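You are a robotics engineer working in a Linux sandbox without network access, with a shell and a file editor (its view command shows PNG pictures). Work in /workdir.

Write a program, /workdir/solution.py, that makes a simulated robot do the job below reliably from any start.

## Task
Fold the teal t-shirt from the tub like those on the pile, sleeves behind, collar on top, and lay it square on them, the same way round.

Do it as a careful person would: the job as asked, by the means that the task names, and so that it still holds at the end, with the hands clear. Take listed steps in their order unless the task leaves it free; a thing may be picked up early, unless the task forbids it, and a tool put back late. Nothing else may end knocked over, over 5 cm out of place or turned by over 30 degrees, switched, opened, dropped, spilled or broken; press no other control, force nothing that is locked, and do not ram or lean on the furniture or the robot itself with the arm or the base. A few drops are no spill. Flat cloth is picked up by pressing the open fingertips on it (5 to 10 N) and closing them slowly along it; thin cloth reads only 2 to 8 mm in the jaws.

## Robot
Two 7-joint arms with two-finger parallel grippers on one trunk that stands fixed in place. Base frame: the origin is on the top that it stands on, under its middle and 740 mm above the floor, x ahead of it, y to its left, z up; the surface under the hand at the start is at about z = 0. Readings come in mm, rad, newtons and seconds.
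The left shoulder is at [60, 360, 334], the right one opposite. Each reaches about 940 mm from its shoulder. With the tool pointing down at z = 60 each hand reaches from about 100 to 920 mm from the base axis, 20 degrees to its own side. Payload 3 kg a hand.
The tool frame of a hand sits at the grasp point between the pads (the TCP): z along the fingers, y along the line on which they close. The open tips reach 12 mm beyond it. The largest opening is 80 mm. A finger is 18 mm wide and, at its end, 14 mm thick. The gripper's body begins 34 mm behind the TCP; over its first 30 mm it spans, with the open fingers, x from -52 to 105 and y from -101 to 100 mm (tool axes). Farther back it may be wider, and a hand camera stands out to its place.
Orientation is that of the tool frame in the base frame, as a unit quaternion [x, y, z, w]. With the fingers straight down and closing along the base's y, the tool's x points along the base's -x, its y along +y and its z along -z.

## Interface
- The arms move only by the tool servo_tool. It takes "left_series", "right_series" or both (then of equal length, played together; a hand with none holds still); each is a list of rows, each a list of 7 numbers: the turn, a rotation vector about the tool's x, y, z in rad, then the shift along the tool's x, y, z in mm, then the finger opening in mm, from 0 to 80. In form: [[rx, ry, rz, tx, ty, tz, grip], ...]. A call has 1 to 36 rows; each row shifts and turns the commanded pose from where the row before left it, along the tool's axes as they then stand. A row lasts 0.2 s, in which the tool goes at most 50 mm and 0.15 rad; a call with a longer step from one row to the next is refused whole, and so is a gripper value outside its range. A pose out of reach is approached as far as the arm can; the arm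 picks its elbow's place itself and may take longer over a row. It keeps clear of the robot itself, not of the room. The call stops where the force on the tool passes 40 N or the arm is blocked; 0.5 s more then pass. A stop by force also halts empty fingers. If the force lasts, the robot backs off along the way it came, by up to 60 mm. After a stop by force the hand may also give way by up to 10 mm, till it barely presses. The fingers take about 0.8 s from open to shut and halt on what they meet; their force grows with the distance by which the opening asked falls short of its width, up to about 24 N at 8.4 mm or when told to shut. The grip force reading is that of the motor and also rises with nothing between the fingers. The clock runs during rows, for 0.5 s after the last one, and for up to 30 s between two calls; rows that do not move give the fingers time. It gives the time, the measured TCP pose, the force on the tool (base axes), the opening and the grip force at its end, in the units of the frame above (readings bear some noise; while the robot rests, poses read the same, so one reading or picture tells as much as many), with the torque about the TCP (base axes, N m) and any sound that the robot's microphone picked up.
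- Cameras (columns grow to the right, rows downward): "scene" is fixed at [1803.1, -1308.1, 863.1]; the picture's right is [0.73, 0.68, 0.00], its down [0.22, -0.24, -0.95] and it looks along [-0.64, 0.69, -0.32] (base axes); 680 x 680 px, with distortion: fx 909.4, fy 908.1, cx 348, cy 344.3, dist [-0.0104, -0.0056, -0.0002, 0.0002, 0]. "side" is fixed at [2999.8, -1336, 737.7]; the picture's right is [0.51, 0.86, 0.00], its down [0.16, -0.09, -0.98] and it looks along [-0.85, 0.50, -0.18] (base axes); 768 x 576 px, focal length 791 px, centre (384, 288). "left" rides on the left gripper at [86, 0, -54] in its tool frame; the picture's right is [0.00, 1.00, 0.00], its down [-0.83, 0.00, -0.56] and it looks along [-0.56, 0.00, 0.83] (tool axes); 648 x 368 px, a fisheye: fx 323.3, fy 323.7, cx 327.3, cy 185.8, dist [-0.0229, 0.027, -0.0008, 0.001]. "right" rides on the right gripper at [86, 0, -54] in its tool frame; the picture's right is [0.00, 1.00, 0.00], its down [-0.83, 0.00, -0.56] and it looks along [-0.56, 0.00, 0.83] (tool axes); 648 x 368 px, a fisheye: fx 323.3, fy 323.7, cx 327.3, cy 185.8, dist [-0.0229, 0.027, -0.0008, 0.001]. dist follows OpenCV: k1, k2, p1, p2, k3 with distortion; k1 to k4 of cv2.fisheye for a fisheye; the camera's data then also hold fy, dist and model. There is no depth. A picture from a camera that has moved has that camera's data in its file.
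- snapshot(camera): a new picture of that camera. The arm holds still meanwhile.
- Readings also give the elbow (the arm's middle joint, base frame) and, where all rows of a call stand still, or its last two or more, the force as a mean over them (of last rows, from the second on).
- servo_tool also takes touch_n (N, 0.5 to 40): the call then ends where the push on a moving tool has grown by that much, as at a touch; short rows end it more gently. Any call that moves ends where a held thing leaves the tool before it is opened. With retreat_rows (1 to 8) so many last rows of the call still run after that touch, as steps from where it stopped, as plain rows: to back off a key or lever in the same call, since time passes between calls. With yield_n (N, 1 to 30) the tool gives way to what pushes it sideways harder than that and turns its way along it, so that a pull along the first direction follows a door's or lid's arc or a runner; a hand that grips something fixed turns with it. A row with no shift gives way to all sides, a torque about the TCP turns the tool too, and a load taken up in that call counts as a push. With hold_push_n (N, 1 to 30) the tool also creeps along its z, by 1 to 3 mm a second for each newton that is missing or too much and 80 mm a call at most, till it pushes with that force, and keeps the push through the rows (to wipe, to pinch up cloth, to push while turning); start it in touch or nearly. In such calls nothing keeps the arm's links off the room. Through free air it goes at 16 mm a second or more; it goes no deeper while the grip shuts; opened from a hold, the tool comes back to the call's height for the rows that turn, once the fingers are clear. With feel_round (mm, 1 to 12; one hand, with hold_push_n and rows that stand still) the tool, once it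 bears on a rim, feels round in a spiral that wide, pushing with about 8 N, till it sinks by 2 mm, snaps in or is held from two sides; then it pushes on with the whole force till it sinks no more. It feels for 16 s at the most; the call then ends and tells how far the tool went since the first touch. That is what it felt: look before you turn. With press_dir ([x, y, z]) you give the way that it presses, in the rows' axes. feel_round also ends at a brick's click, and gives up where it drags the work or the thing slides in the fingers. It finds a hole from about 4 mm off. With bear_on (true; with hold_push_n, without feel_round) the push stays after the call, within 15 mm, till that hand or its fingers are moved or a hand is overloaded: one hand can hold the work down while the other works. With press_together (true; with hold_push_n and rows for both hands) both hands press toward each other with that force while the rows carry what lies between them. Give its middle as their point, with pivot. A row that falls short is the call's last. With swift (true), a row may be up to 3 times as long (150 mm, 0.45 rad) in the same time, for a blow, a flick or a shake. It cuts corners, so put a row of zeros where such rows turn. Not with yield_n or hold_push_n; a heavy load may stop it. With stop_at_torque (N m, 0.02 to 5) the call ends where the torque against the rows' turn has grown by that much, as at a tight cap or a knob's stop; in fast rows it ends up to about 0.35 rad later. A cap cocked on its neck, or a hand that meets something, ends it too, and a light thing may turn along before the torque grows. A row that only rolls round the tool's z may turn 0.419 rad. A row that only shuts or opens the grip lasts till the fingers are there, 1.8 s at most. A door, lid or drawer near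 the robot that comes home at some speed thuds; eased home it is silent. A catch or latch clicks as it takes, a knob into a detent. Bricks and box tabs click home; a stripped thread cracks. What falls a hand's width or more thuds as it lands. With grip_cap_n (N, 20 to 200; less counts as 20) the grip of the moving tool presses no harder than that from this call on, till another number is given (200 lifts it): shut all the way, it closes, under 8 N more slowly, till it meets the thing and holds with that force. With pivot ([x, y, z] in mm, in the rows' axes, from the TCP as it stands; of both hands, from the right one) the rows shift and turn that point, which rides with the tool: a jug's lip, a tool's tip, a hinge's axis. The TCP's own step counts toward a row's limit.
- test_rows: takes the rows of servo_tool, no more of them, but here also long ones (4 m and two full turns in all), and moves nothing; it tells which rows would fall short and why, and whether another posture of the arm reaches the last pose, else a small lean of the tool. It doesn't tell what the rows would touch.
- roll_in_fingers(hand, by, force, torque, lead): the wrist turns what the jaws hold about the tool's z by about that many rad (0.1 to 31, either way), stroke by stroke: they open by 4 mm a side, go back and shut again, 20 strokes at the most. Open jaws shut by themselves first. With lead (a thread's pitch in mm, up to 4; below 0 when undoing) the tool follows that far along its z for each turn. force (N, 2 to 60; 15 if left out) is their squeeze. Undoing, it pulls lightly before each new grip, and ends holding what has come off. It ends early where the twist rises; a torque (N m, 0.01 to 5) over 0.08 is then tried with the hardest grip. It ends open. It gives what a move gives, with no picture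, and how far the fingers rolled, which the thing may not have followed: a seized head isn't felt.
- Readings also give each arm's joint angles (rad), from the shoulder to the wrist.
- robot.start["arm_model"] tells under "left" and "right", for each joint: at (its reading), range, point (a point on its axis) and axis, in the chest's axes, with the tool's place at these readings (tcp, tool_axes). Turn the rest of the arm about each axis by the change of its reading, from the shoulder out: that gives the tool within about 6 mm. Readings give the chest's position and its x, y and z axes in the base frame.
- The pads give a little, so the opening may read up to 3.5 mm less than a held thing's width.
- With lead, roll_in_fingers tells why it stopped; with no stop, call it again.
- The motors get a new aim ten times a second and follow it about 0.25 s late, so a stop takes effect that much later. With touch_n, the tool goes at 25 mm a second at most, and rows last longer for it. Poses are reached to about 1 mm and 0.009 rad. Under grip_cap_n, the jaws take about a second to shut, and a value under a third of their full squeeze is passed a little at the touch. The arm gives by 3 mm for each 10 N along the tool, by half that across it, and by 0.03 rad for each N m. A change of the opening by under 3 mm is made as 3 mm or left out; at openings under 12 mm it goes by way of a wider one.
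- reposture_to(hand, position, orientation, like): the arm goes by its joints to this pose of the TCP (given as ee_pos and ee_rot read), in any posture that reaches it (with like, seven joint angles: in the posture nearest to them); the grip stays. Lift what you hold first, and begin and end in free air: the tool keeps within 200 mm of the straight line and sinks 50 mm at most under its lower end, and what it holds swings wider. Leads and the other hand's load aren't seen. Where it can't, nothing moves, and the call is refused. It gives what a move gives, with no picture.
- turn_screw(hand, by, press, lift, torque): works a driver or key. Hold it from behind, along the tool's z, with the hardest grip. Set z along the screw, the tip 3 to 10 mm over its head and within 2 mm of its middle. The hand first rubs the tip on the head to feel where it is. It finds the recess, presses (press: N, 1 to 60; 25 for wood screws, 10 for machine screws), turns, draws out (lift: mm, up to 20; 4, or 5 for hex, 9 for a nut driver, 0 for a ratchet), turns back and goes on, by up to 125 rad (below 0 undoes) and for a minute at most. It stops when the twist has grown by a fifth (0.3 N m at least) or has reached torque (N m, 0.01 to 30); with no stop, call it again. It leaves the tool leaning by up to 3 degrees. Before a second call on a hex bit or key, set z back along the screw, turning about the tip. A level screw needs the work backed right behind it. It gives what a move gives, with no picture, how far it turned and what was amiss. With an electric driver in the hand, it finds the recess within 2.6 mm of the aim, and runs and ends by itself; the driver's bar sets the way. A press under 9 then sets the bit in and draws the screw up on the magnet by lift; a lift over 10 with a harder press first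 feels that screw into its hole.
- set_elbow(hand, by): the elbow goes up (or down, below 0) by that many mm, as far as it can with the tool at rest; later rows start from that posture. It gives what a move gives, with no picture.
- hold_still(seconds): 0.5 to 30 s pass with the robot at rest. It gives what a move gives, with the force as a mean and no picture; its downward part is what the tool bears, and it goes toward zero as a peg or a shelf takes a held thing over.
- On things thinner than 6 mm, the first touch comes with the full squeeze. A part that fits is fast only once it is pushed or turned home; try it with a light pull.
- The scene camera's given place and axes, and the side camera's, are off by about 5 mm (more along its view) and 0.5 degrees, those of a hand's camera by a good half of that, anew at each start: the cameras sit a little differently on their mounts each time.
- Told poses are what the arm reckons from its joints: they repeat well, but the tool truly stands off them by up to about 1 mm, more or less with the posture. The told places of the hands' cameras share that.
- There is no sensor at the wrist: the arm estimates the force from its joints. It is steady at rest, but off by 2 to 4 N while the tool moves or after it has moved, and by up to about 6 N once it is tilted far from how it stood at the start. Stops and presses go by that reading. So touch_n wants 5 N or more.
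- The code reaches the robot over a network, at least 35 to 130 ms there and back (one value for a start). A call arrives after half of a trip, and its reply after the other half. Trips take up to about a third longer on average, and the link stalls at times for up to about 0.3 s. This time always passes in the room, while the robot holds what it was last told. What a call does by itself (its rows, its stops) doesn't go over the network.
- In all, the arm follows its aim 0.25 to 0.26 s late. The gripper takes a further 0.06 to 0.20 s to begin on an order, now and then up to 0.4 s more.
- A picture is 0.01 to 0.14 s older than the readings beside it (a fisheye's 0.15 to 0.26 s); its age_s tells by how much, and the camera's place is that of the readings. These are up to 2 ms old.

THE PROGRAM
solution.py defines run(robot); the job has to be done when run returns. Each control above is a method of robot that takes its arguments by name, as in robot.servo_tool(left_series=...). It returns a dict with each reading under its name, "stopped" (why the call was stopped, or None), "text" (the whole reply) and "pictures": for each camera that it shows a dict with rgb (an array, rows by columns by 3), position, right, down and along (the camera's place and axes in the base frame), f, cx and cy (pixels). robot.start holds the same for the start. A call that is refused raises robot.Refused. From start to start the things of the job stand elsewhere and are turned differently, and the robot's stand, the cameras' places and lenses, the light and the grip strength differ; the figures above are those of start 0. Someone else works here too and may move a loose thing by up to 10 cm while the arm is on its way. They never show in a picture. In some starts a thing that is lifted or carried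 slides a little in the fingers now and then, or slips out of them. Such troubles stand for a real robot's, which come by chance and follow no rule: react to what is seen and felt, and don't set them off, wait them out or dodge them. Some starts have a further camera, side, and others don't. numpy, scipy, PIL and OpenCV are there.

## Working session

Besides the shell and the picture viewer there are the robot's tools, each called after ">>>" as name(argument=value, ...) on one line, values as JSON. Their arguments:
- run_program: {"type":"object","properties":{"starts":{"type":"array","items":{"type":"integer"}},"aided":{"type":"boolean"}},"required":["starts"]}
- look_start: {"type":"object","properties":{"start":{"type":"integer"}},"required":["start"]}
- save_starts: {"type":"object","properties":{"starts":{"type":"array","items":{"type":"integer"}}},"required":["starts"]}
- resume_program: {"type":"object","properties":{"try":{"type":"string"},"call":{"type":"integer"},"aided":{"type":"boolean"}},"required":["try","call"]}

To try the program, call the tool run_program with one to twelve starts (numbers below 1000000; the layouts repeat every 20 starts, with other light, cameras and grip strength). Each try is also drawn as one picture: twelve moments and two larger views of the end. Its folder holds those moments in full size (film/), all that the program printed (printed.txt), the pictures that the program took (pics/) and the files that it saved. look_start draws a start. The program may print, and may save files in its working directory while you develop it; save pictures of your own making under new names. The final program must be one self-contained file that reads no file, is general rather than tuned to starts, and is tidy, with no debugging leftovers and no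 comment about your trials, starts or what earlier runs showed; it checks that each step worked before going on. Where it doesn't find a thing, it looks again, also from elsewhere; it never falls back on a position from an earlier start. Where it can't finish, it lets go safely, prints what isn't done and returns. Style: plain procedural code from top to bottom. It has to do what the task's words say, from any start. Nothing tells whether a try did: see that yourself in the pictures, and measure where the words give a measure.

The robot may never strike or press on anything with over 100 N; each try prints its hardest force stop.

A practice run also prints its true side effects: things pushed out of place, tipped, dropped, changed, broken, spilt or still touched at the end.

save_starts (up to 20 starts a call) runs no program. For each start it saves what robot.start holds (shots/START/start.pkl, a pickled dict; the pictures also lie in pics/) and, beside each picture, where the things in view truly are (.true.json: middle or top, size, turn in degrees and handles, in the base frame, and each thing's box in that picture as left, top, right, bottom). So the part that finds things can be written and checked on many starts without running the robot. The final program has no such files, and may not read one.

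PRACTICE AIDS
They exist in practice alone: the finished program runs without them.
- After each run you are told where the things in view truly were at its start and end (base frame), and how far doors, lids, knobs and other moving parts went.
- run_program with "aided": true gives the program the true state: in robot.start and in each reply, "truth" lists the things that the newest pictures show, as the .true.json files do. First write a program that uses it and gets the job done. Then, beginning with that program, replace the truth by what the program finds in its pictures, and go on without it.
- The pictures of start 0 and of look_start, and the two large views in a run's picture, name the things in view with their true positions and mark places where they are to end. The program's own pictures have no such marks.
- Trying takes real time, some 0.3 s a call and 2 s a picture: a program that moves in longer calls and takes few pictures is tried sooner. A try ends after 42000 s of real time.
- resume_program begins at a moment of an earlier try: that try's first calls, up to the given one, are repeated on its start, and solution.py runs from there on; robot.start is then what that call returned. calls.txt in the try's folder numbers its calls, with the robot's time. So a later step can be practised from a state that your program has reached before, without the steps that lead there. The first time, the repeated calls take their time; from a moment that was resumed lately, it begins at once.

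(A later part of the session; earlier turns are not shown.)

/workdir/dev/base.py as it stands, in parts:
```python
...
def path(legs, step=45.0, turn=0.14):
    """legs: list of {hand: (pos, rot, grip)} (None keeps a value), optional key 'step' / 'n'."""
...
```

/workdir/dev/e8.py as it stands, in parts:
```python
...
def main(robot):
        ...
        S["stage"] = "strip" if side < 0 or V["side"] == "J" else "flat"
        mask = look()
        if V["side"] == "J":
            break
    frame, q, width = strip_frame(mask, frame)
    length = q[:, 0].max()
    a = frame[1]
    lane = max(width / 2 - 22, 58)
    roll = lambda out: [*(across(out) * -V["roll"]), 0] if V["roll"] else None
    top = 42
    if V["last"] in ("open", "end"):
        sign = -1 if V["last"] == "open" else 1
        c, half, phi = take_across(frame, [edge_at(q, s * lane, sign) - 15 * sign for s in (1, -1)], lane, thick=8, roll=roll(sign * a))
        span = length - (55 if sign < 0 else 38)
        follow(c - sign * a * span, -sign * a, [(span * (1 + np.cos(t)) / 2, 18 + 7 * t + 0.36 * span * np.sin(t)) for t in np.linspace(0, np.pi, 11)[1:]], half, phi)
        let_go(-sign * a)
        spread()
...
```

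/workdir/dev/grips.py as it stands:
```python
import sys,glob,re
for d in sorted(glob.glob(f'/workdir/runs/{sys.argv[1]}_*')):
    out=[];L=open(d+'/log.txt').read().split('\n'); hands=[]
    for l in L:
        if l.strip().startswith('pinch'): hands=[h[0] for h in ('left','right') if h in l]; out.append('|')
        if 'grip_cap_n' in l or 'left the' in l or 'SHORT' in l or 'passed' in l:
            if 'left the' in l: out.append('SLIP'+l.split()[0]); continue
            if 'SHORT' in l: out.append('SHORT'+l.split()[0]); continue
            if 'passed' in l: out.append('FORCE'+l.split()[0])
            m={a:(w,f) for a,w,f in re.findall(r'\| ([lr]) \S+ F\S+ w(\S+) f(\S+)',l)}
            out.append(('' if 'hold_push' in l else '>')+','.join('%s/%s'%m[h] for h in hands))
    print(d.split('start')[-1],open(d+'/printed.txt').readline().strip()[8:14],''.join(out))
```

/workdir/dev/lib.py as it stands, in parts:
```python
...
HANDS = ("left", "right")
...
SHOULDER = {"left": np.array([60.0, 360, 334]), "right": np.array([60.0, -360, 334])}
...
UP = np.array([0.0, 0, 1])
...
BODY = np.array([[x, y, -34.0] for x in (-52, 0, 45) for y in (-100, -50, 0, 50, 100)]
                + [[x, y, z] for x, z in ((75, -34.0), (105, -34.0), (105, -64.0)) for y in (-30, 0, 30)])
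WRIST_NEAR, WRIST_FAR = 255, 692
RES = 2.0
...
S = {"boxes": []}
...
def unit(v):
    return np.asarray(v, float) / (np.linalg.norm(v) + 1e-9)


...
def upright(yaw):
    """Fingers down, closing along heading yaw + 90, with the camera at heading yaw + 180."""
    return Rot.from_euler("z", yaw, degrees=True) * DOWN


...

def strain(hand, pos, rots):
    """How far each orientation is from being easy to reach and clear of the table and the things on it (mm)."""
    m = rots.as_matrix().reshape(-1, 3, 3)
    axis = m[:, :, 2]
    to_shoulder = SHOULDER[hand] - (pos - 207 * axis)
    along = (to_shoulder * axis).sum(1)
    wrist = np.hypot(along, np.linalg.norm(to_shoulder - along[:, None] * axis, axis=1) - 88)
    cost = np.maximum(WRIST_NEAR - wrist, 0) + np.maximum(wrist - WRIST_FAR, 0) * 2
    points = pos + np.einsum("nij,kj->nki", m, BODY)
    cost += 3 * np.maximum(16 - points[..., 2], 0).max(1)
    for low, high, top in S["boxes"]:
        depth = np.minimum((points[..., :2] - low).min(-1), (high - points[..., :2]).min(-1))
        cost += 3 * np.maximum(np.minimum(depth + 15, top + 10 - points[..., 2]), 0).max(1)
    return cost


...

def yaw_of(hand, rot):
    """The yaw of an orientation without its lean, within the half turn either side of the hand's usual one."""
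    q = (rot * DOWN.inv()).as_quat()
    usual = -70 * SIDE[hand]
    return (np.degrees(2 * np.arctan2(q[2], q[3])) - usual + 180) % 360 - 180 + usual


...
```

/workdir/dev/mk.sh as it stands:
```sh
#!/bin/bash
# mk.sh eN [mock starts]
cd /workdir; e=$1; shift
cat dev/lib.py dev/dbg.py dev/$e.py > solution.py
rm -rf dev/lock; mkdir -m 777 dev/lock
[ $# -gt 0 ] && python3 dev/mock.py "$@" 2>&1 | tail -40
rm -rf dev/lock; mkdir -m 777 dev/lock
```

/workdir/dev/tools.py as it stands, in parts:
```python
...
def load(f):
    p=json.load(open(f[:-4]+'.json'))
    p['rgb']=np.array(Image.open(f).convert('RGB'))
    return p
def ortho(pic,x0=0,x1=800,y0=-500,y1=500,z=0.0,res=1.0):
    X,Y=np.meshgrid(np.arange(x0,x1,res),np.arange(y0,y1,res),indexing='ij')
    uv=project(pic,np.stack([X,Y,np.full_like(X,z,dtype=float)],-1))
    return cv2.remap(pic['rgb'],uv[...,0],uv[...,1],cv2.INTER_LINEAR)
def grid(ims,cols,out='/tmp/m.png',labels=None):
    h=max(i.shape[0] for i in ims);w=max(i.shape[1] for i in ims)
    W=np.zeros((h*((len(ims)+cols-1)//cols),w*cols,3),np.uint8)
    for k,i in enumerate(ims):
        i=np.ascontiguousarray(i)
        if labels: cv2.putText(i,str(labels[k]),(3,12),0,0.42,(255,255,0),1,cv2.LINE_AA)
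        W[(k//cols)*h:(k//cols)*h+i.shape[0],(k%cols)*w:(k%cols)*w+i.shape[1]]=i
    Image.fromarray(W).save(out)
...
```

```bash
cd /workdir; python3 - <<'E'
s=open('dev/lib.py').read()
a=s.index("def strain("); b=s.index("def yaw_of(")
new='''def arm_balls(hand, pos, rots):
    """Centres of the balls that enclose the arm for each orientation, and the distances from shoulder to wrist."""
    axis = rots.as_matrix().reshape(-1, 3, 3)[:, :, 2]
    shoulder, top = SHOULDER[hand], pos - 207 * axis
    inward = shoulder - top - ((shoulder - top) * axis).sum(1, keepdims=True) * axis
    wrist = top + 88 * unit(inward)
    span = np.linalg.norm(wrist - shoulder, axis=1, keepdims=True)
    ahead = (wrist - shoulder) / span
    foot = np.minimum((span ** 2 + UPPER_ARM ** 2 - FOREARM ** 2) / (2 * span), UPPER_ARM)
    elbow = shoulder + foot * ahead + np.sqrt(np.maximum(UPPER_ARM ** 2 - foot ** 2, 0)) * unit(UP - ahead[:, 2:] * ahead)
    balls = [shoulder + (elbow - shoulder) * t for t in (0, 0.33, 0.67, 1)] + [elbow + (wrist - elbow) * t for t in (0.2, 0.4, 0.6, 0.8, 1)]
    return np.stack(balls + [top + d * axis for d in (-40, 20, 80)], 1), span[:, 0]


def strain(hand, pos, rots):
    """How far each orientation is from being easy to reach and clear of the table and the things on it (mm)."""
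    span = arm_balls(hand, pos, rots)[1]
    cost = np.maximum(WRIST_NEAR - span, 0) + np.maximum(span - WRIST_FAR, 0) * 2
    points = pos + np.einsum("nij,kj->nki", rots.as_matrix().reshape(-1, 3, 3), BODY)
    cost += 3 * np.maximum(16 - points[..., 2], 0).max(1)
    for low, high, top in S["boxes"]:
        depth = np.minimum((points[..., :2] - low).min(-1), (high - points[..., :2]).min(-1))
        cost += 3 * np.maximum(np.minimum(depth + 15, top + 10 - points[..., 2]), 0).max(1)
    return cost


def crowding(balls, others):
    """How far two arms are from being clear of each other (mm)."""
    gaps = np.linalg.norm(balls[:, :, None] - others[:, None], axis=-1) - BALL_RADII[:, None] - BALL_RADII
    return np.maximum(-gaps.min((1, 2)), 0)


def lean(places, level=False):
    """The least leaning orientations that suit {hand: (position, yaw)}, and their strain.

    Hands that are close together lean alike; level keeps both fingertips equally high."""
    steps = np.arange(-40, 41, 4.0)
    pitch, roll = (a.ravel() for a in np.meshgrid(steps, [0.0] if level else steps))
    close = len(places) == 2 and np.linalg.norm(np.subtract(places["left"][0], places["right"][0])) < 230
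    rots, costs, balls = {}, {}, {}
    for hand, (pos, yaw) in places.items():
        axes = upright(places["left"][1] if close else yaw)
        rots[hand] = Rot.from_rotvec(axes.apply(np.c_[roll, pitch, 0 * roll]), degrees=True) * upright(yaw)
        costs[hand] = 0.01 * (pitch ** 2 + roll ** 2) + strain(hand, np.asarray(pos, float), rots[hand])
        balls[hand] = arm_balls(hand, np.asarray(pos, float), rots[hand])[0]
    if close:
        cost = costs["left"] + costs["right"] + crowding(balls["left"], balls["right"])
        return {hand: rots[hand][int(cost.argmin())] for hand in places}, cost.min()
    best = {hand: int(costs[hand].argmin()) for hand in places}
    crowd = 0
    if len(places) == 2:
        for hand, other in (HANDS, HANDS[::-1]) * 2:
            crowds = crowding(balls[hand], balls[other][best[other]][None])
            best[hand] = int((costs[hand] + crowds).argmin())
            crowd = crowds[best[hand]]
    return {hand: rots[hand][best[hand]] for hand in places}, crowd + sum(costs[hand][best[hand]] for hand in places)


'''
s=s[:a]+new+s[b:]
s=s.replace("""    return np.asarray(v, float) / (np.linalg.norm(v) + 1e-9)""","""    return np.asarray(v, float) / (np.linalg.norm(v, axis=-1, keepdims=True) + 1e-9)""")
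s=s.replace("WRIST_NEAR, WRIST_FAR = 255, 692","UPPER_ARM, FOREARM, WRIST_NEAR, WRIST_FAR = 326.6, 392.8, 255, 692\nBALL_RADII = np.array([85, 70, 70, 80, 72, 66, 72, 80, 80, 50, 50, 50.0])")
open('dev/lib.py','w').write(s)
E
time dev/mk.sh e8 0 1 7 9 10 13 15 18 0 1 7 9 | cut -c1-600; grep pinch /tmp/log.txt
```

```text
VARIANT 0 U mid t0 r0 A
0 t=124 []
VARIANT 1 U sh t0 r0 B
1 t=129 []
VARIANT 2 U mid t22 r0 B
7 t=127 []
VARIANT 3 U sh t22 r14 A
9 t=131 []
VARIANT 4 J mid t0 r0 B
10 t=108 []
VARIANT 5 J sh t22 r0 B
13 t=114 []
VARIANT 6 J mid t22 r0 A
15 t=109 []
VARIANT 7 O sh t0 r0 B
18 t=128 ['t=55 ARMS 0', 't=61 ARMS 0', 't=64 ARMS 0', 't=76 ARMS 0', 't=86 ARMS 0']
VARIANT 8 O open t0 r14 B
0 t=144 ['t=56 ARMS 0', 't=61 ARMS 0', 't=65 ARMS 0', 't=77 ARMS 0', 't=86 ARMS 0']
VARIANT 9 O end t22 r0 A
1 t=146 ['t=54 ARMS 0', 't=60 ARMS 0', 't=64 ARMS 0', 't=77 ARMS 0', 't=86 ARMS 0']
VARIANT 10 O sh t22 r14 B
7 t=131 ['t=55 ARMS 0', 't=60 ARMS 0', 't=64 ARMS 0', 't=77 ARMS 0', 't=87 ARMS 0']
VARIANT 11 U sh t0 r14 B
9 t=129 []
    pinch right [429.6, 58.6] 101 lean 0
    pinch left [595.2, 158.9] -90 lean 0
    pinch left [694.0, 170.0] -90 lean 4 right [694.0, -120.0] 90 lean 0
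    pinch left [299.7, -65.6] 0 lean 0 right [671.7, -66.9] 180 lean 0
    pinch left [672.3, 115.1] -180 lean 0 right [300.3, 116.4] 0 lean 0
    pinch left [681.0, 107.8] -89 lean 14 right [683.0, -56.3] 91 lean 14
real	0m45.285s
user	0m44.582s
sys	0m1.091s
```

```bash
cd /workdir; sed -i 's/across(out) \* -V\["roll"\]/across(out) * V["roll"]/' dev/e8.py; dev/mk.sh e8; grep -n 'V\["roll"\]' solution.py
```

```text
504:    print("VARIANT", v, V["side"], V["last"], "t%d r%d" % (V["tilt"], V["roll"]), V["fling"])
549:    roll = lambda out: [*(across(out) * V["roll"]), 0] if V["roll"] else None
```

>>> run_program(starts=[53,55,58,60,61,67,69,70,73,75,78,80], aided=true)

```text
start 53: the program ran to its end; ended at 125 s after 54 calls; force stops 0; side effects: none; picture: runs/012_start53/film.png
truly, at the start (base frame, mm): teal t-shirt middle [493.0, 148.0, 31.0], its own corners (two of the hem, then the upper outer ends) [[489.0, 182.0, 8.0], [477.0, 158.0, 1.0], [397.0, 109.0, 1.0], [597.0, 155.0, 2.0]], the middle of its top edge [502.0, 102.0, 2.0], 21% lying open; folded teal t-shirt middle [534.0, -325.0, 31.0], turned 91.0 degrees; folded teal t-shirt middle [535.0, -328.0, 10.0], turned 89.0 degrees; white washing tub middle [533.0, 410.0, 35.0], turned 90.0 degrees
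truly, at the end (base frame, mm): teal t-shirt middle [524.0, -326.0, 50.0], its own corners (two of the hem, then the upper outer ends) [[601.0, -235.0, 2.0], [594.0, -435.0, 2.0], [553.0, -325.0, 53.0], [602.0, -296.0, 52.0]], the middle of its top edge [623.0, -351.0, 44.0], 33% lying open; folded teal t-shirt middle [534.0, -325.0, 31.0], turned 91.0 degrees; folded teal t-shirt middle [535.0, -328.0, 10.0], turned 89.0 degrees; white linen tray middle [435.0, -390.0, -170.0], turned 90.0 degrees; white washing tub middle [533.0, 410.0, 35.0], turned 90.0 degrees
VARIANT 6 J mid t22 r0 A

start 55: the program ran to its end; ended at 163 s after 63 calls; force stops 0; side effects: none; picture: runs/012_start55/film.png
truly, at the start (base frame, mm): teal t-shirt middle [554.0, 156.0, 31.0], its own corners (two of the hem, then the upper outer ends) [[549.0, 190.0, 8.0], [538.0, 166.0, 1.0], [459.0, 115.0, 1.0], [658.0, 165.0, 2.0]], the middle of its top edge [564.0, 110.0, 2.0], 22% lying open; white washing tub middle [540.0, 410.0, 35.0], turned 90.0 degrees; folded teal t-shirt middle [534.0, -325.0, 31.0], turned 91.0 degrees; folded teal t-shirt middle [535.0, -328.0, 10.0], turned 89.0 degrees
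truly, at the end (base frame, mm): teal t-shirt middle [554.0, -328.0, 39.0], its own corners (two of the hem, then the upper outer ends) [[612.0, -232.0, 21.0], [648.0, -427.0, 4.0], [448.0, -395.0, 55.0], [500.0, -181.0, 1.0]], the middle of its top edge [627.0, -344.0, 48.0], 39% lying open; folded teal t-shirt middle [534.0, -325.0, 31.0], turned 91.0 degrees; folded teal t-shirt middle [535.0, -328.0, 10.0], turned 89.0 degrees; white linen tray middle [435.0, -390.0, -170.0], turned 90.0 degrees; white washing tub middle [540.0, 410.0, 35.0], turned 90.0 degrees
VARIANT 11 U sh t0 r14 B

start 58: the program ran to its end; ended at 165 s after 65 calls; force stops 0; side effects: none; picture: runs/012_start58/film.png
truly, at the start (base frame, mm): teal t-shirt middle [483.0, 135.0, 31.0], its own corners (two of the hem, then the upper outer ends) [[481.0, 169.0, 8.0], [468.0, 146.0, 1.0], [385.0, 102.0, 1.0], [587.0, 133.0, 2.0]], the middle of its top edge [488.0, 87.0, 2.0], 21% lying open; white washing tub middle [543.0, 407.0, 35.0], turned 89.0 degrees; folded teal t-shirt middle [534.0, -325.0, 31.0], turned 91.0 degrees; folded teal t-shirt middle [535.0, -328.0, 10.0], turned 89.0 degrees
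truly, at the end (base frame, mm): teal t-shirt middle [562.0, -356.0, 52.0], its own corners (two of the hem, then the upper outer ends) [[652.0, -378.0, 13.0], [617.0, -425.0, 9.0], [603.0, -394.0, 65.0], [506.0, -349.0, 61.0]], the middle of its top edge [631.0, -325.0, 73.0], 25% lying open; folded teal t-shirt middle [534.0, -325.0, 31.0], turned 91.0 degrees; folded teal t-shirt middle [535.0, -328.0, 10.0], turned 89.0 degrees; white linen tray middle [435.0, -390.0, -170.0], turned 90.0 degrees; white washing tub middle [543.0, 407.0, 35.0], turned 89.0 degrees
VARIANT 3 U sh t22 r14 A

start 60: the program ran to its end; ended at 185 s after 69 calls; force stops 0; side effects: none; picture: runs/012_start60/film.png
truly, at the start (base frame, mm): teal t-shirt middle [587.0, 171.0, 31.0], its own corners (two of the hem, then the upper outer ends) [[577.0, 204.0, 8.0], [569.0, 178.0, 1.0], [499.0, 116.0, 1.0], [688.0, 195.0, 2.0]], the middle of its top edge [603.0, 127.0, 2.0], 21% lying open; white washing tub middle [533.0, 404.0, 35.0], turned 89.0 degrees; folded teal t-shirt middle [534.0, -325.0, 31.0], turned 91.0 degrees; folded teal t-shirt middle [535.0, -328.0, 10.0], turned 89.0 degrees; cutlery caddy middle [530.0, 470.0, -145.0], turned 90.0 degrees
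truly, at the end (base frame, mm): teal t-shirt middle [389.0, -272.0, 32.0], its own corners (two of the hem, then the upper outer ends) [[450.0, -218.0, 26.0], [411.0, -359.0, 32.0], [420.0, -325.0, 20.0], [426.0, -160.0, 1.0]], the middle of its top edge [482.0, -268.0, 43.0], 23% lying open; folded teal t-shirt middle [534.0, -325.0, 31.0], turned 91.0 degrees; folded teal t-shirt middle [535.0, -328.0, 10.0], turned 89.0 degrees; white linen tray middle [435.0, -390.0, -170.0], turned 90.0 degrees; white washing tub middle [536.0, 402.0, 35.0], turned 90.0 degrees
VARIANT 9 O end t22 r0 A

start 61: the program ran to its end; ended at 154 s after 64 calls; force stops 0; side effects: none; picture: runs/012_start61/film.png
truly, at the start (base frame, mm): teal t-shirt middle [571.0, 138.0, 31.0], its own corners (two of the hem, then the upper outer ends) [[573.0, 172.0, 8.0], [557.0, 150.0, 1.0], [470.0, 115.0, 1.0], [674.0, 126.0, 2.0]], the middle of its top edge [571.0, 90.0, 2.0], 21% lying open; white washing tub middle [539.0, 431.0, 35.0], turned 92.0 degrees; folded teal t-shirt middle [534.0, -325.0, 31.0], turned 91.0 degrees; folded teal t-shirt middle [535.0, -328.0, 10.0], turned 89.0 degrees
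truly, at the end (base frame, mm): teal t-shirt middle [519.0, -326.0, 49.0], its own corners (two of the hem, then the upper outer ends) [[569.0, -232.0, 24.0], [608.0, -454.0, 10.0], [559.0, -344.0, 46.0], [583.0, -254.0, 50.0]], the middle of its top edge [612.0, -340.0, 57.0], 34% lying open; folded teal t-shirt middle [534.0, -325.0, 31.0], turned 91.0 degrees; folded teal t-shirt middle [535.0, -328.0, 10.0], turned 89.0 degrees; white linen tray middle [435.0, -390.0, -170.0], turned 90.0 degrees; white washing tub middle [539.0, 431.0, 35.0], turned 92.0 degrees
VARIANT 2 U mid t22 r0 B

start 67: the program ran to its end; ended at 182 s after 67 calls; force stops 0; side effects: none; picture: runs/012_start67/film.png
truly, at the start (base frame, mm): teal t-shirt middle [498.0, 132.0, 31.0], its own corners (two of the hem, then the upper outer ends) [[491.0, 166.0, 8.0], [481.0, 141.0, 1.0], [405.0, 86.0, 1.0], [601.0, 146.0, 2.0]], the middle of its top edge [510.0, 86.0, 2.0], 21% lying open; white washing tub middle [547.0, 417.0, 35.0], turned 90.0 degrees; folded teal t-shirt middle [534.0, -325.0, 31.0], turned 91.0 degrees; folded teal t-shirt middle [535.0, -328.0, 10.0], turned 89.0 degrees
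truly, at the end (base frame, mm): teal t-shirt middle [488.0, -267.0, 40.0], its own corners (two of the hem, then the upper outer ends) [[673.0, -293.0, 14.0], [621.0, -335.0, 64.0], [404.0, -220.0, 50.0], [407.0, -232.0, 15.0]], the middle of its top edge [368.0, -165.0, 2.0], 38% lying open; folded teal t-shirt middle [534.0, -325.0, 31.0], turned 91.0 degrees; folded teal t-shirt middle [535.0, -328.0, 10.0], turned 89.0 degrees; white linen tray middle [435.0, -390.0, -170.0], turned 90.0 degrees; white washing tub middle [550.0, 416.0, 35.0], turned 91.0 degrees
VARIANT 8 O open t0 r14 B

start 69: the program ran to its end; ended at 156 s after 61 calls; force stops 2, the hardest at 58 N; side effects: none; picture: runs/012_start69/film.png
truly, at the start (base frame, mm): teal t-shirt middle [506.0, 125.0, 31.0], its own corners (two of the hem, then the upper outer ends) [[491.0, 156.0, 8.0], [487.0, 129.0, 1.0], [427.0, 57.0, 1.0], [602.0, 163.0, 2.0]], the middle of its top edge [528.0, 83.0, 2.0], 22% lying open; white washing tub middle [554.0, 403.0, 35.0], turned 89.0 degrees; folded teal t-shirt middle [534.0, -325.0, 31.0], turned 91.0 degrees; folded teal t-shirt middle [535.0, -328.0, 10.0], turned 89.0 degrees
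truly, at the end (base frame, mm): teal t-shirt middle [457.0, -330.0, 58.0], its own corners (two of the hem, then the upper outer ends) [[653.0, -306.0, 41.0], [427.0, -396.0, 21.0], [379.0, -400.0, 1.0], [438.0, -279.0, 86.0]], the middle of its top edge [414.0, -297.0, 61.0], 29% lying open; folded teal t-shirt middle [534.0, -325.0, 31.0], turned 91.0 degrees; folded teal t-shirt middle [535.0, -328.0, 10.0], turned 89.0 degrees; white linen tray middle [435.0, -390.0, -170.0], turned 90.0 degrees; white washing tub middle [555.0, 403.0, 35.0], turned 89.0 degrees
VARIANT 10 O sh t22 r14 B

start 70: the program ran to its end; ended at 151 s after 62 calls; force stops 0; side effects: none; picture: runs/012_start70/film.png
truly, at the start (base frame, mm): teal t-shirt middle [512.0, 125.0, 30.0], its own corners (two of the hem, then the upper outer ends) [[507.0, 159.0, 8.0], [496.0, 135.0, 1.0], [417.0, 83.0, 1.0], [616.0, 134.0, 2.0]], the middle of its top edge [522.0, 79.0, 2.0], 22% lying open; white washing tub middle [540.0, 410.0, 35.0], turned 90.0 degrees; folded teal t-shirt middle [534.0, -325.0, 31.0], turned 91.0 degrees; folded teal t-shirt middle [535.0, -328.0, 10.0], turned 89.0 degrees
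truly, at the end (base frame, mm): teal t-shirt middle [515.0, -329.0, 50.0], its own corners (two of the hem, then the upper outer ends) [[622.0, -215.0, 48.0], [614.0, -457.0, 11.0], [551.0, -356.0, 47.0], [557.0, -303.0, 50.0]], the middle of its top edge [617.0, -340.0, 48.0], 33% lying open; folded teal t-shirt middle [534.0, -325.0, 31.0], turned 91.0 degrees; folded teal t-shirt middle [535.0, -328.0, 10.0], turned 89.0 degrees; white linen tray middle [435.0, -390.0, -170.0], turned 90.0 degrees; white washing tub middle [540.0, 410.0, 35.0], turned 90.0 degrees
VARIANT 0 U mid t0 r0 A

start 73: the program ran to its end; ended at 157 s after 59 calls; force stops 0; side effects: none; picture: runs/012_start73/film.png
truly, at the start (base frame, mm): teal t-shirt middle [493.0, 148.0, 31.0], its own corners (two of the hem, then the upper outer ends) [[489.0, 182.0, 8.0], [477.0, 158.0, 1.0], [397.0, 109.0, 1.0], [597.0, 155.0, 2.0]], the middle of its top edge [502.0, 102.0, 2.0], 21% lying open; white washing tub middle [533.0, 410.0, 35.0], turned 90.0 degrees; folded teal t-shirt middle [534.0, -325.0, 31.0], turned 91.0 degrees; folded teal t-shirt middle [535.0, -328.0, 10.0], turned 89.0 degrees
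truly, at the end (base frame, mm): teal t-shirt middle [493.0, -330.0, 42.0], its own corners (two of the hem, then the upper outer ends) [[694.0, -330.0, 24.0], [677.0, -410.0, 14.0], [472.0, -373.0, 63.0], [491.0, -221.0, 40.0]], the middle of its top edge [351.0, -319.0, 2.0], 42% lying open; folded teal t-shirt middle [534.0, -325.0, 31.0], turned 91.0 degrees; folded teal t-shirt middle [535.0, -328.0, 10.0], turned 89.0 degrees; white linen tray middle [435.0, -390.0, -170.0], turned 90.0 degrees; white washing tub middle [533.0, 410.0, 35.0], turned 90.0 degrees
VARIANT 7 O sh t0 r0 B

start 75: the program ran to its end; ended at 155 s after 63 calls; force stops 0; side effects: none; picture: runs/012_start75/film.png
truly, at the start (base frame, mm): teal t-shirt middle [554.0, 156.0, 31.0], its own corners (two of the hem, then the upper outer ends) [[549.0, 190.0, 8.0], [538.0, 166.0, 1.0], [459.0, 115.0, 1.0], [658.0, 165.0, 2.0]], the middle of its top edge [564.0, 110.0, 2.0], 22% lying open; white washing tub middle [540.0, 410.0, 35.0], turned 90.0 degrees; folded teal t-shirt middle [534.0, -325.0, 31.0], turned 91.0 degrees; folded teal t-shirt middle [535.0, -328.0, 10.0], turned 89.0 degrees; caddy handle middle [420.0, 200.0, -146.0], turned 90.0 degrees
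truly, at the end (base frame, mm): teal t-shirt middle [557.0, -331.0, 44.0], its own corners (two of the hem, then the upper outer ends) [[629.0, -228.0, 19.0], [642.0, -421.0, 14.0], [473.0, -452.0, 3.0], [529.0, -132.0, 1.0]], the middle of its top edge [632.0, -333.0, 48.0], 38% lying open; folded teal t-shirt middle [534.0, -325.0, 31.0], turned 91.0 degrees; folded teal t-shirt middle [535.0, -328.0, 10.0], turned 89.0 degrees; white linen tray middle [435.0, -390.0, -170.0], turned 90.0 degrees; white washing tub middle [540.0, 410.0, 35.0], turned 90.0 degrees
VARIANT 1 U sh t0 r0 B

start 78: the program ran to its end; ended at 130 s after 53 calls; force stops 0; side effects: none; picture: runs/012_start78/film.png
truly, at the start (base frame, mm): teal t-shirt middle [483.0, 135.0, 31.0], its own corners (two of the hem, then the upper outer ends) [[481.0, 169.0, 8.0], [468.0, 146.0, 1.0], [385.0, 102.0, 1.0], [587.0, 133.0, 2.0]], the middle of its top edge [488.0, 87.0, 2.0], 21% lying open; white washing tub middle [543.0, 407.0, 35.0], turned 89.0 degrees; folded teal t-shirt middle [534.0, -325.0, 31.0], turned 91.0 degrees; folded teal t-shirt middle [535.0, -328.0, 10.0], turned 89.0 degrees; cutlery caddy middle [530.0, 470.0, -145.0], turned 90.0 degrees; teaspoon cup middle [420.0, 470.0, -142.0], turned 90.0 degrees
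truly, at the end (base frame, mm): teal t-shirt middle [532.0, -324.0, 56.0], its own corners (two of the hem, then the upper outer ends) [[627.0, -284.0, 72.0], [617.0, -428.0, 25.0], [587.0, -354.0, 54.0], [577.0, -348.0, 48.0]], the middle of its top edge [635.0, -314.0, 66.0], 29% lying open; folded teal t-shirt middle [534.0, -325.0, 31.0], turned 91.0 degrees; folded teal t-shirt middle [535.0, -328.0, 10.0], turned 89.0 degrees; white linen tray middle [435.0, -390.0, -170.0], turned 90.0 degrees; white washing tub middle [543.0, 407.0, 35.0], turned 89.0 degrees
VARIANT 4 J mid t0 r0 B

start 80: the program ran to its end; ended at 73 s after 26 calls; force stops 2, the hardest at 51 N; side effects: none; picture: runs/012_start80/film.png
truly, at the start (base frame, mm): teal t-shirt middle [587.0, 171.0, 31.0], its own corners (two of the hem, then the upper outer ends) [[577.0, 204.0, 8.0], [569.0, 178.0, 1.0], [499.0, 116.0, 1.0], [688.0, 195.0, 2.0]], the middle of its top edge [603.0, 127.0, 2.0], 21% lying open; white washing tub middle [533.0, 404.0, 35.0], turned 89.0 degrees; folded teal t-shirt middle [534.0, -325.0, 31.0], turned 91.0 degrees; folded teal t-shirt middle [535.0, -328.0, 10.0], turned 89.0 degrees
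truly, at the end (base frame, mm): teal t-shirt middle [491.0, -188.0, 26.0], its own corners (two of the hem, then the upper outer ends) [[465.0, -200.0, 2.0], [510.0, -219.0, 17.0], [341.0, -216.0, 1.0], [502.0, -165.0, 1.0]], the middle of its top edge [566.0, -225.0, 64.0], 21% lying open; folded teal t-shirt middle [534.0, -325.0, 31.0], turned 91.0 degrees
VARIANT 5 J sh t22 r0 B
solution.py:331: RuntimeWarning: Mean of empty slice.
  hem = world(np.percentile(q[abs(q[:, 1]) < 100, 0], 0.5) - 2, band[:, 1].mean(), frame)
  ret = ret.dtype.type(ret / rcount)
EXC , hem, "len", round(np.linalg.norm(neck - hem)), "misfit", round(np.sqrt(min(misfit) / len(vs)), 1))
                                                                   ~~~~~^^^^^^^^^^^^^^^^^^^^^^^^^^^^
ValueError: cannot convert float NaN to integer
```

```bash
cd /workdir; python3 dev/grips.py 012; python3 dev/show.py 012 2.2 8 2 6
```

```text
53 6 J mi |5.7/20|3.5/20|3.5/24,3.7/19|2.9/24,3.5/24|2.4/24,5.7/21
55 11 U s |3.7/20|3.7/20|3.4/19,2.4/19|3.7/20,3.7/20|3.7/19,3.7/19|2.7/19,2.4/19
58 3 U sh |3.4/18|3.4/29|3.0/19,3.9/18|3.8/17,5.5/18SHORT#29SHORT#31|6.1/19,7.2/22|5.5/18,3.8/18
60 9 O en |3.8/20|1.8/22|3.4/22,2.5/22|4.0/22,3.8/22|2.7/22,3.3/22|4.8/23,4.2/22|9.2/22,11.5/16SHORT#60SHORT#62
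61 2 U mi |4.5/21|2.9/20|3.4/20,2.9/19|4.6/21,3.4/19|4.0/20,5.1/21|3.5/18,5.3/20
67 8 O op |3.4/24|3.6/25|3.6/25,3.2/25|4.7/25,4.0/25|4.0/22,3.2/25|4.3/25,4.5/23|4.3/24,3.1/25
69 10 O s |4.4/20|3.7/20|2.9/21,0.0/14|0.0/0,5.1/20FORCE#29>0.0/0,4.8/20|3.7/18,4.8/20FORCE#39>3.7/18,4.8/21|7.7/19,4.4/20SHORT#52SHORT#54
70 0 U mi |5.0/21|3.7/21|3.6/21,2.6/21|4.3/21,3.4/20|3.5/20,3.9/17|5.2/20,6.0/22
73 7 O sh |4.6/20|2.3/26|3.8/21,3.1/26|2.7/26,3.8/20|3.4/24,4.4/22|2.5/25,2.3/26SHORT#50SHORT#52
75 1 U sh |4.5/20|3.5/19|2.9/19,2.5/19|3.8/20,3.5/19|3.5/19,3.5/19|2.6/19,2.6/19
78 4 J mi |5.1/15|3.2/17|3.8/16,3.8/17|4.8/17,3.9/16|5.7/16,5.5/16SHORT#46
80 5 J sh |3.3/20|0.0/20FORCE#13>0.0/20FORCE#14>0.0/20|SHORT#180.0/28,0.0/0
```

View /tmp/m.png

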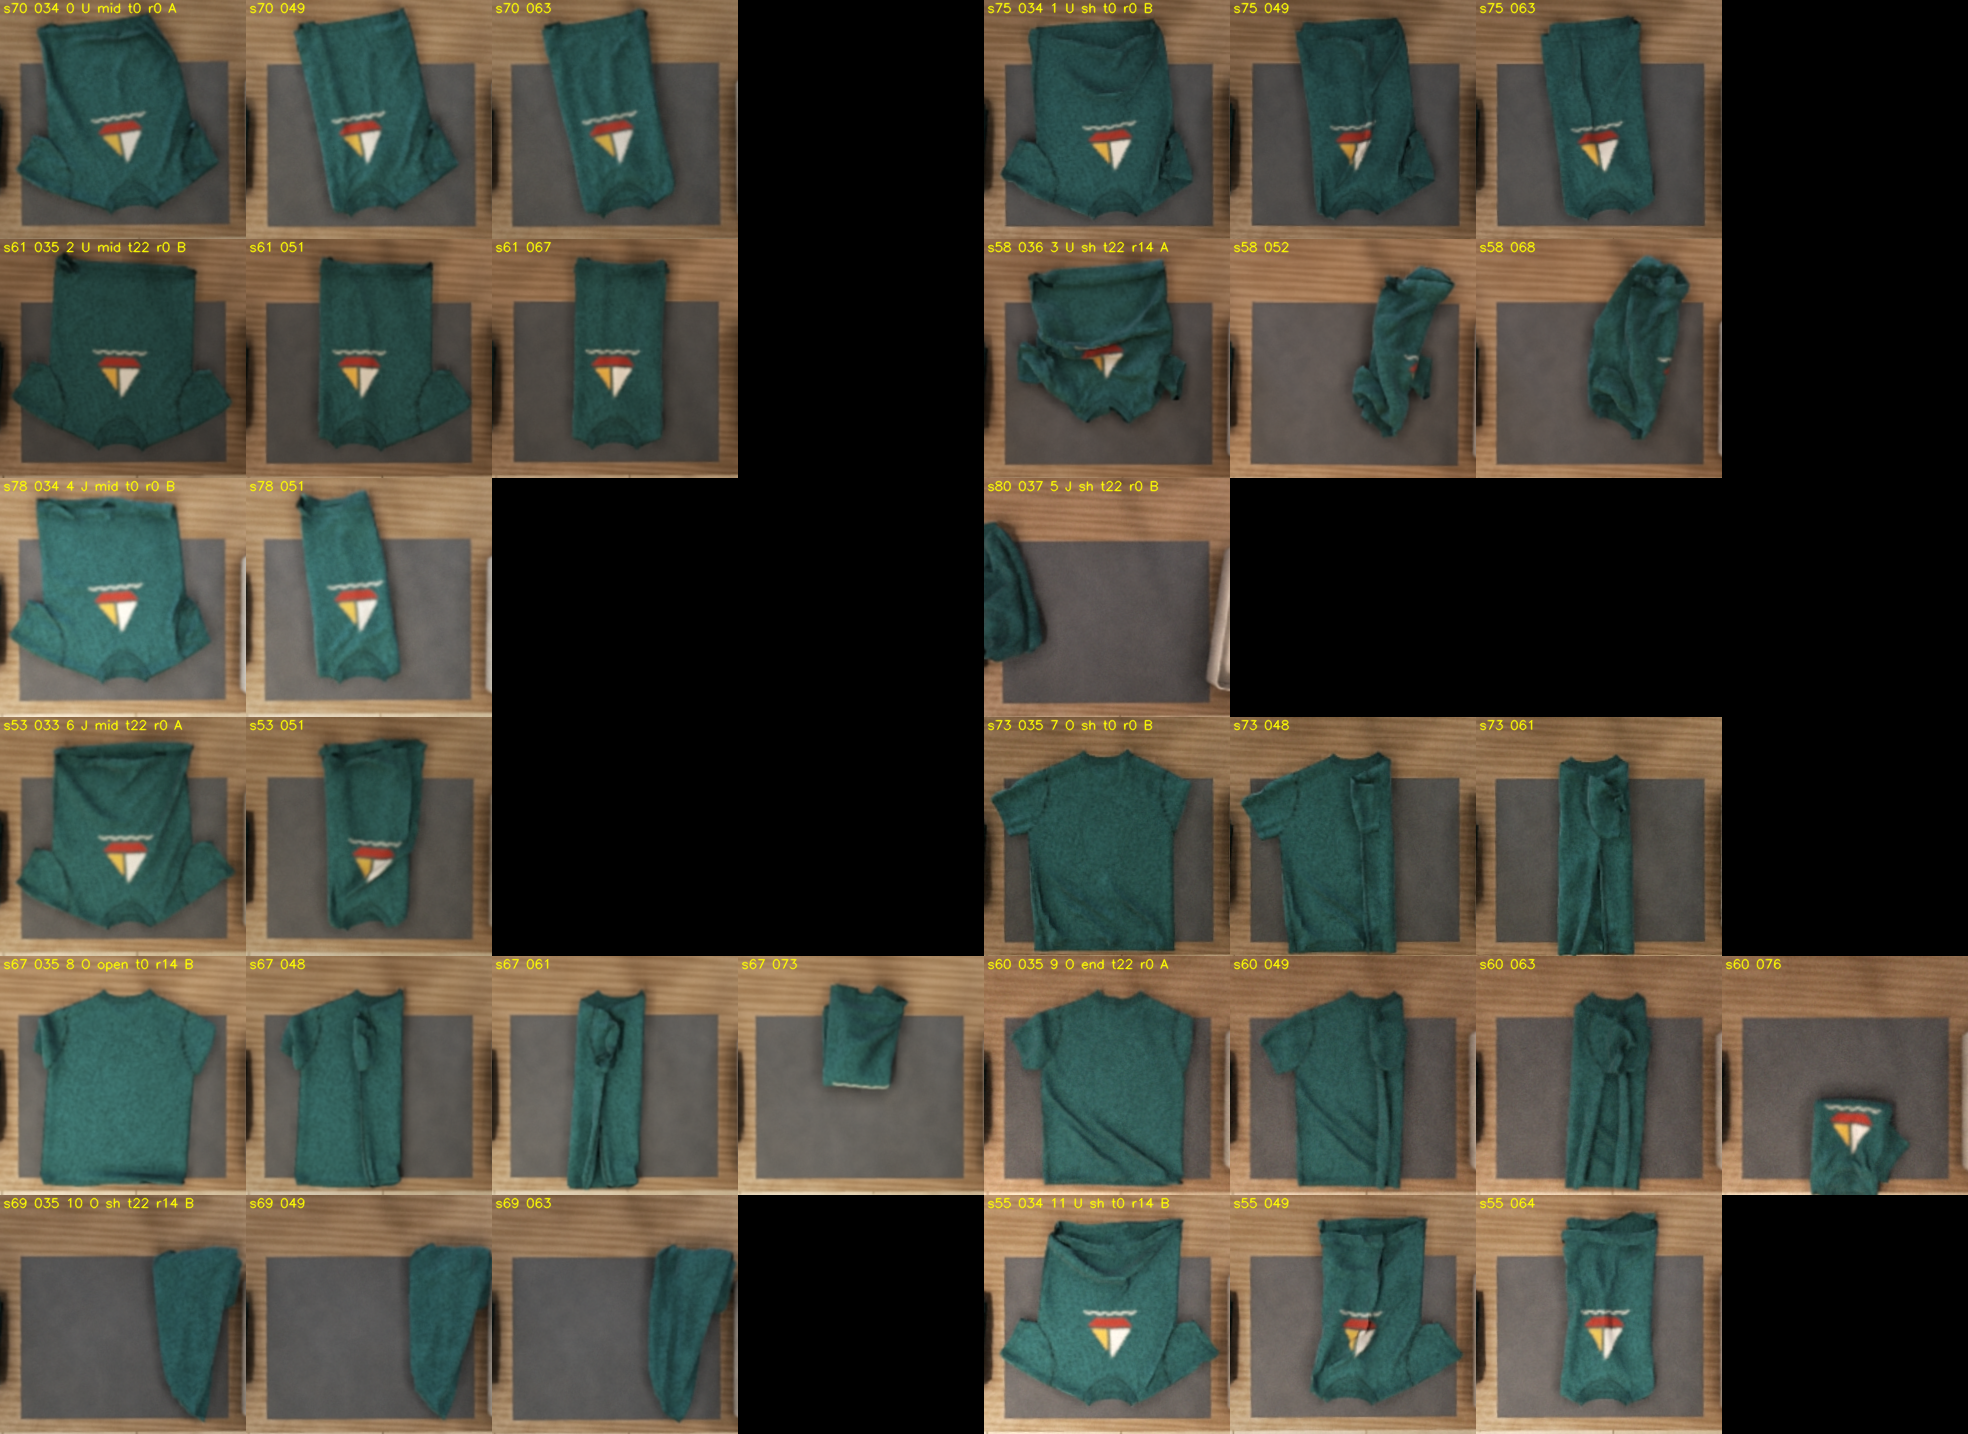

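```bash
cd /workdir; python3 - <<'E'
import sys; sys.path.insert(0,'dev')
from tools import *
ims=[];lab=[]
for s in (70,61,78,53,75,55):
    d=f'runs/012_start{s}'
    sc=sorted(glob.glob(d+'/pics/*_scene.png'))[1:]
    rs=sorted(glob.glob(d+'/pics/*_right.png'))
    for f in sc[-2:]:
        ims.append(cv2.resize(cv2.imread(f)[230:560,90:500,::-1],None,fx=0.9,fy=0.9)); lab.append(f's{s} '+os.path.basename(f)[:3])
    ims.append(ortho(load(rs[-2]),384,684,-475,-175,z=55,res=1.0)); lab.append('top')
    ims.append(cv2.imread(rs[-1])[0:300,100:550,::-1]); lab.append('side')
grid(ims,4,'/tmp/m.png',lab)
E
cat dev/tools.py
```

```text
import json,glob,sys,os
import numpy as np, cv2
from PIL import Image
sys.path.insert(0,'/workdir/dev')
from lib import *
def load(f):
    p=json.load(open(f[:-4]+'.json'))
    p['rgb']=np.array(Image.open(f).convert('RGB'))
    return p
def ortho(pic,x0=0,x1=800,y0=-500,y1=500,z=0.0,res=1.0):
    X,Y=np.meshgrid(np.arange(x0,x1,res),np.arange(y0,y1,res),indexing='ij')
    uv=project(pic,np.stack([X,Y,np.full_like(X,z,dtype=float)],-1))
    return cv2.remap(pic['rgb'],uv[...,0],uv[...,1],cv2.INTER_LINEAR)
def grid(ims,cols,out='/tmp/m.png',labels=None):
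    h=max(i.shape[0] for i in ims);w=max(i.shape[1] for i in ims)
    W=np.zeros((h*((len(ims)+cols-1)//cols),w*cols,3),np.uint8)
    for k,i in enumerate(ims):
        i=np.ascontiguousarray(i)
        if labels: cv2.putText(i,str(labels[k]),(3,12),0,0.42,(255,255,0),1,cv2.LINE_AA)
        W[(k//cols)*h:(k//cols)*h+i.shape[0],(k%cols)*w:(k%cols)*w+i.shape[1]]=i
    Image.fromarray(W).save(out)
def outline(im,m,col=(255,0,255)):
    im=im.copy(); im[m&~ndimage.binary_erosion(m)]=col; return im
def looks(d,zmin=450):
    out=[]
    for f in sorted(glob.glob(d+'/pics/*.png')):
        if f.endswith(('left.png','right.png')) and '/000_' not in f and json.load(open(f[:-4]+'.json'))['position'][2]>zmin: out.append(f)
    return out
```

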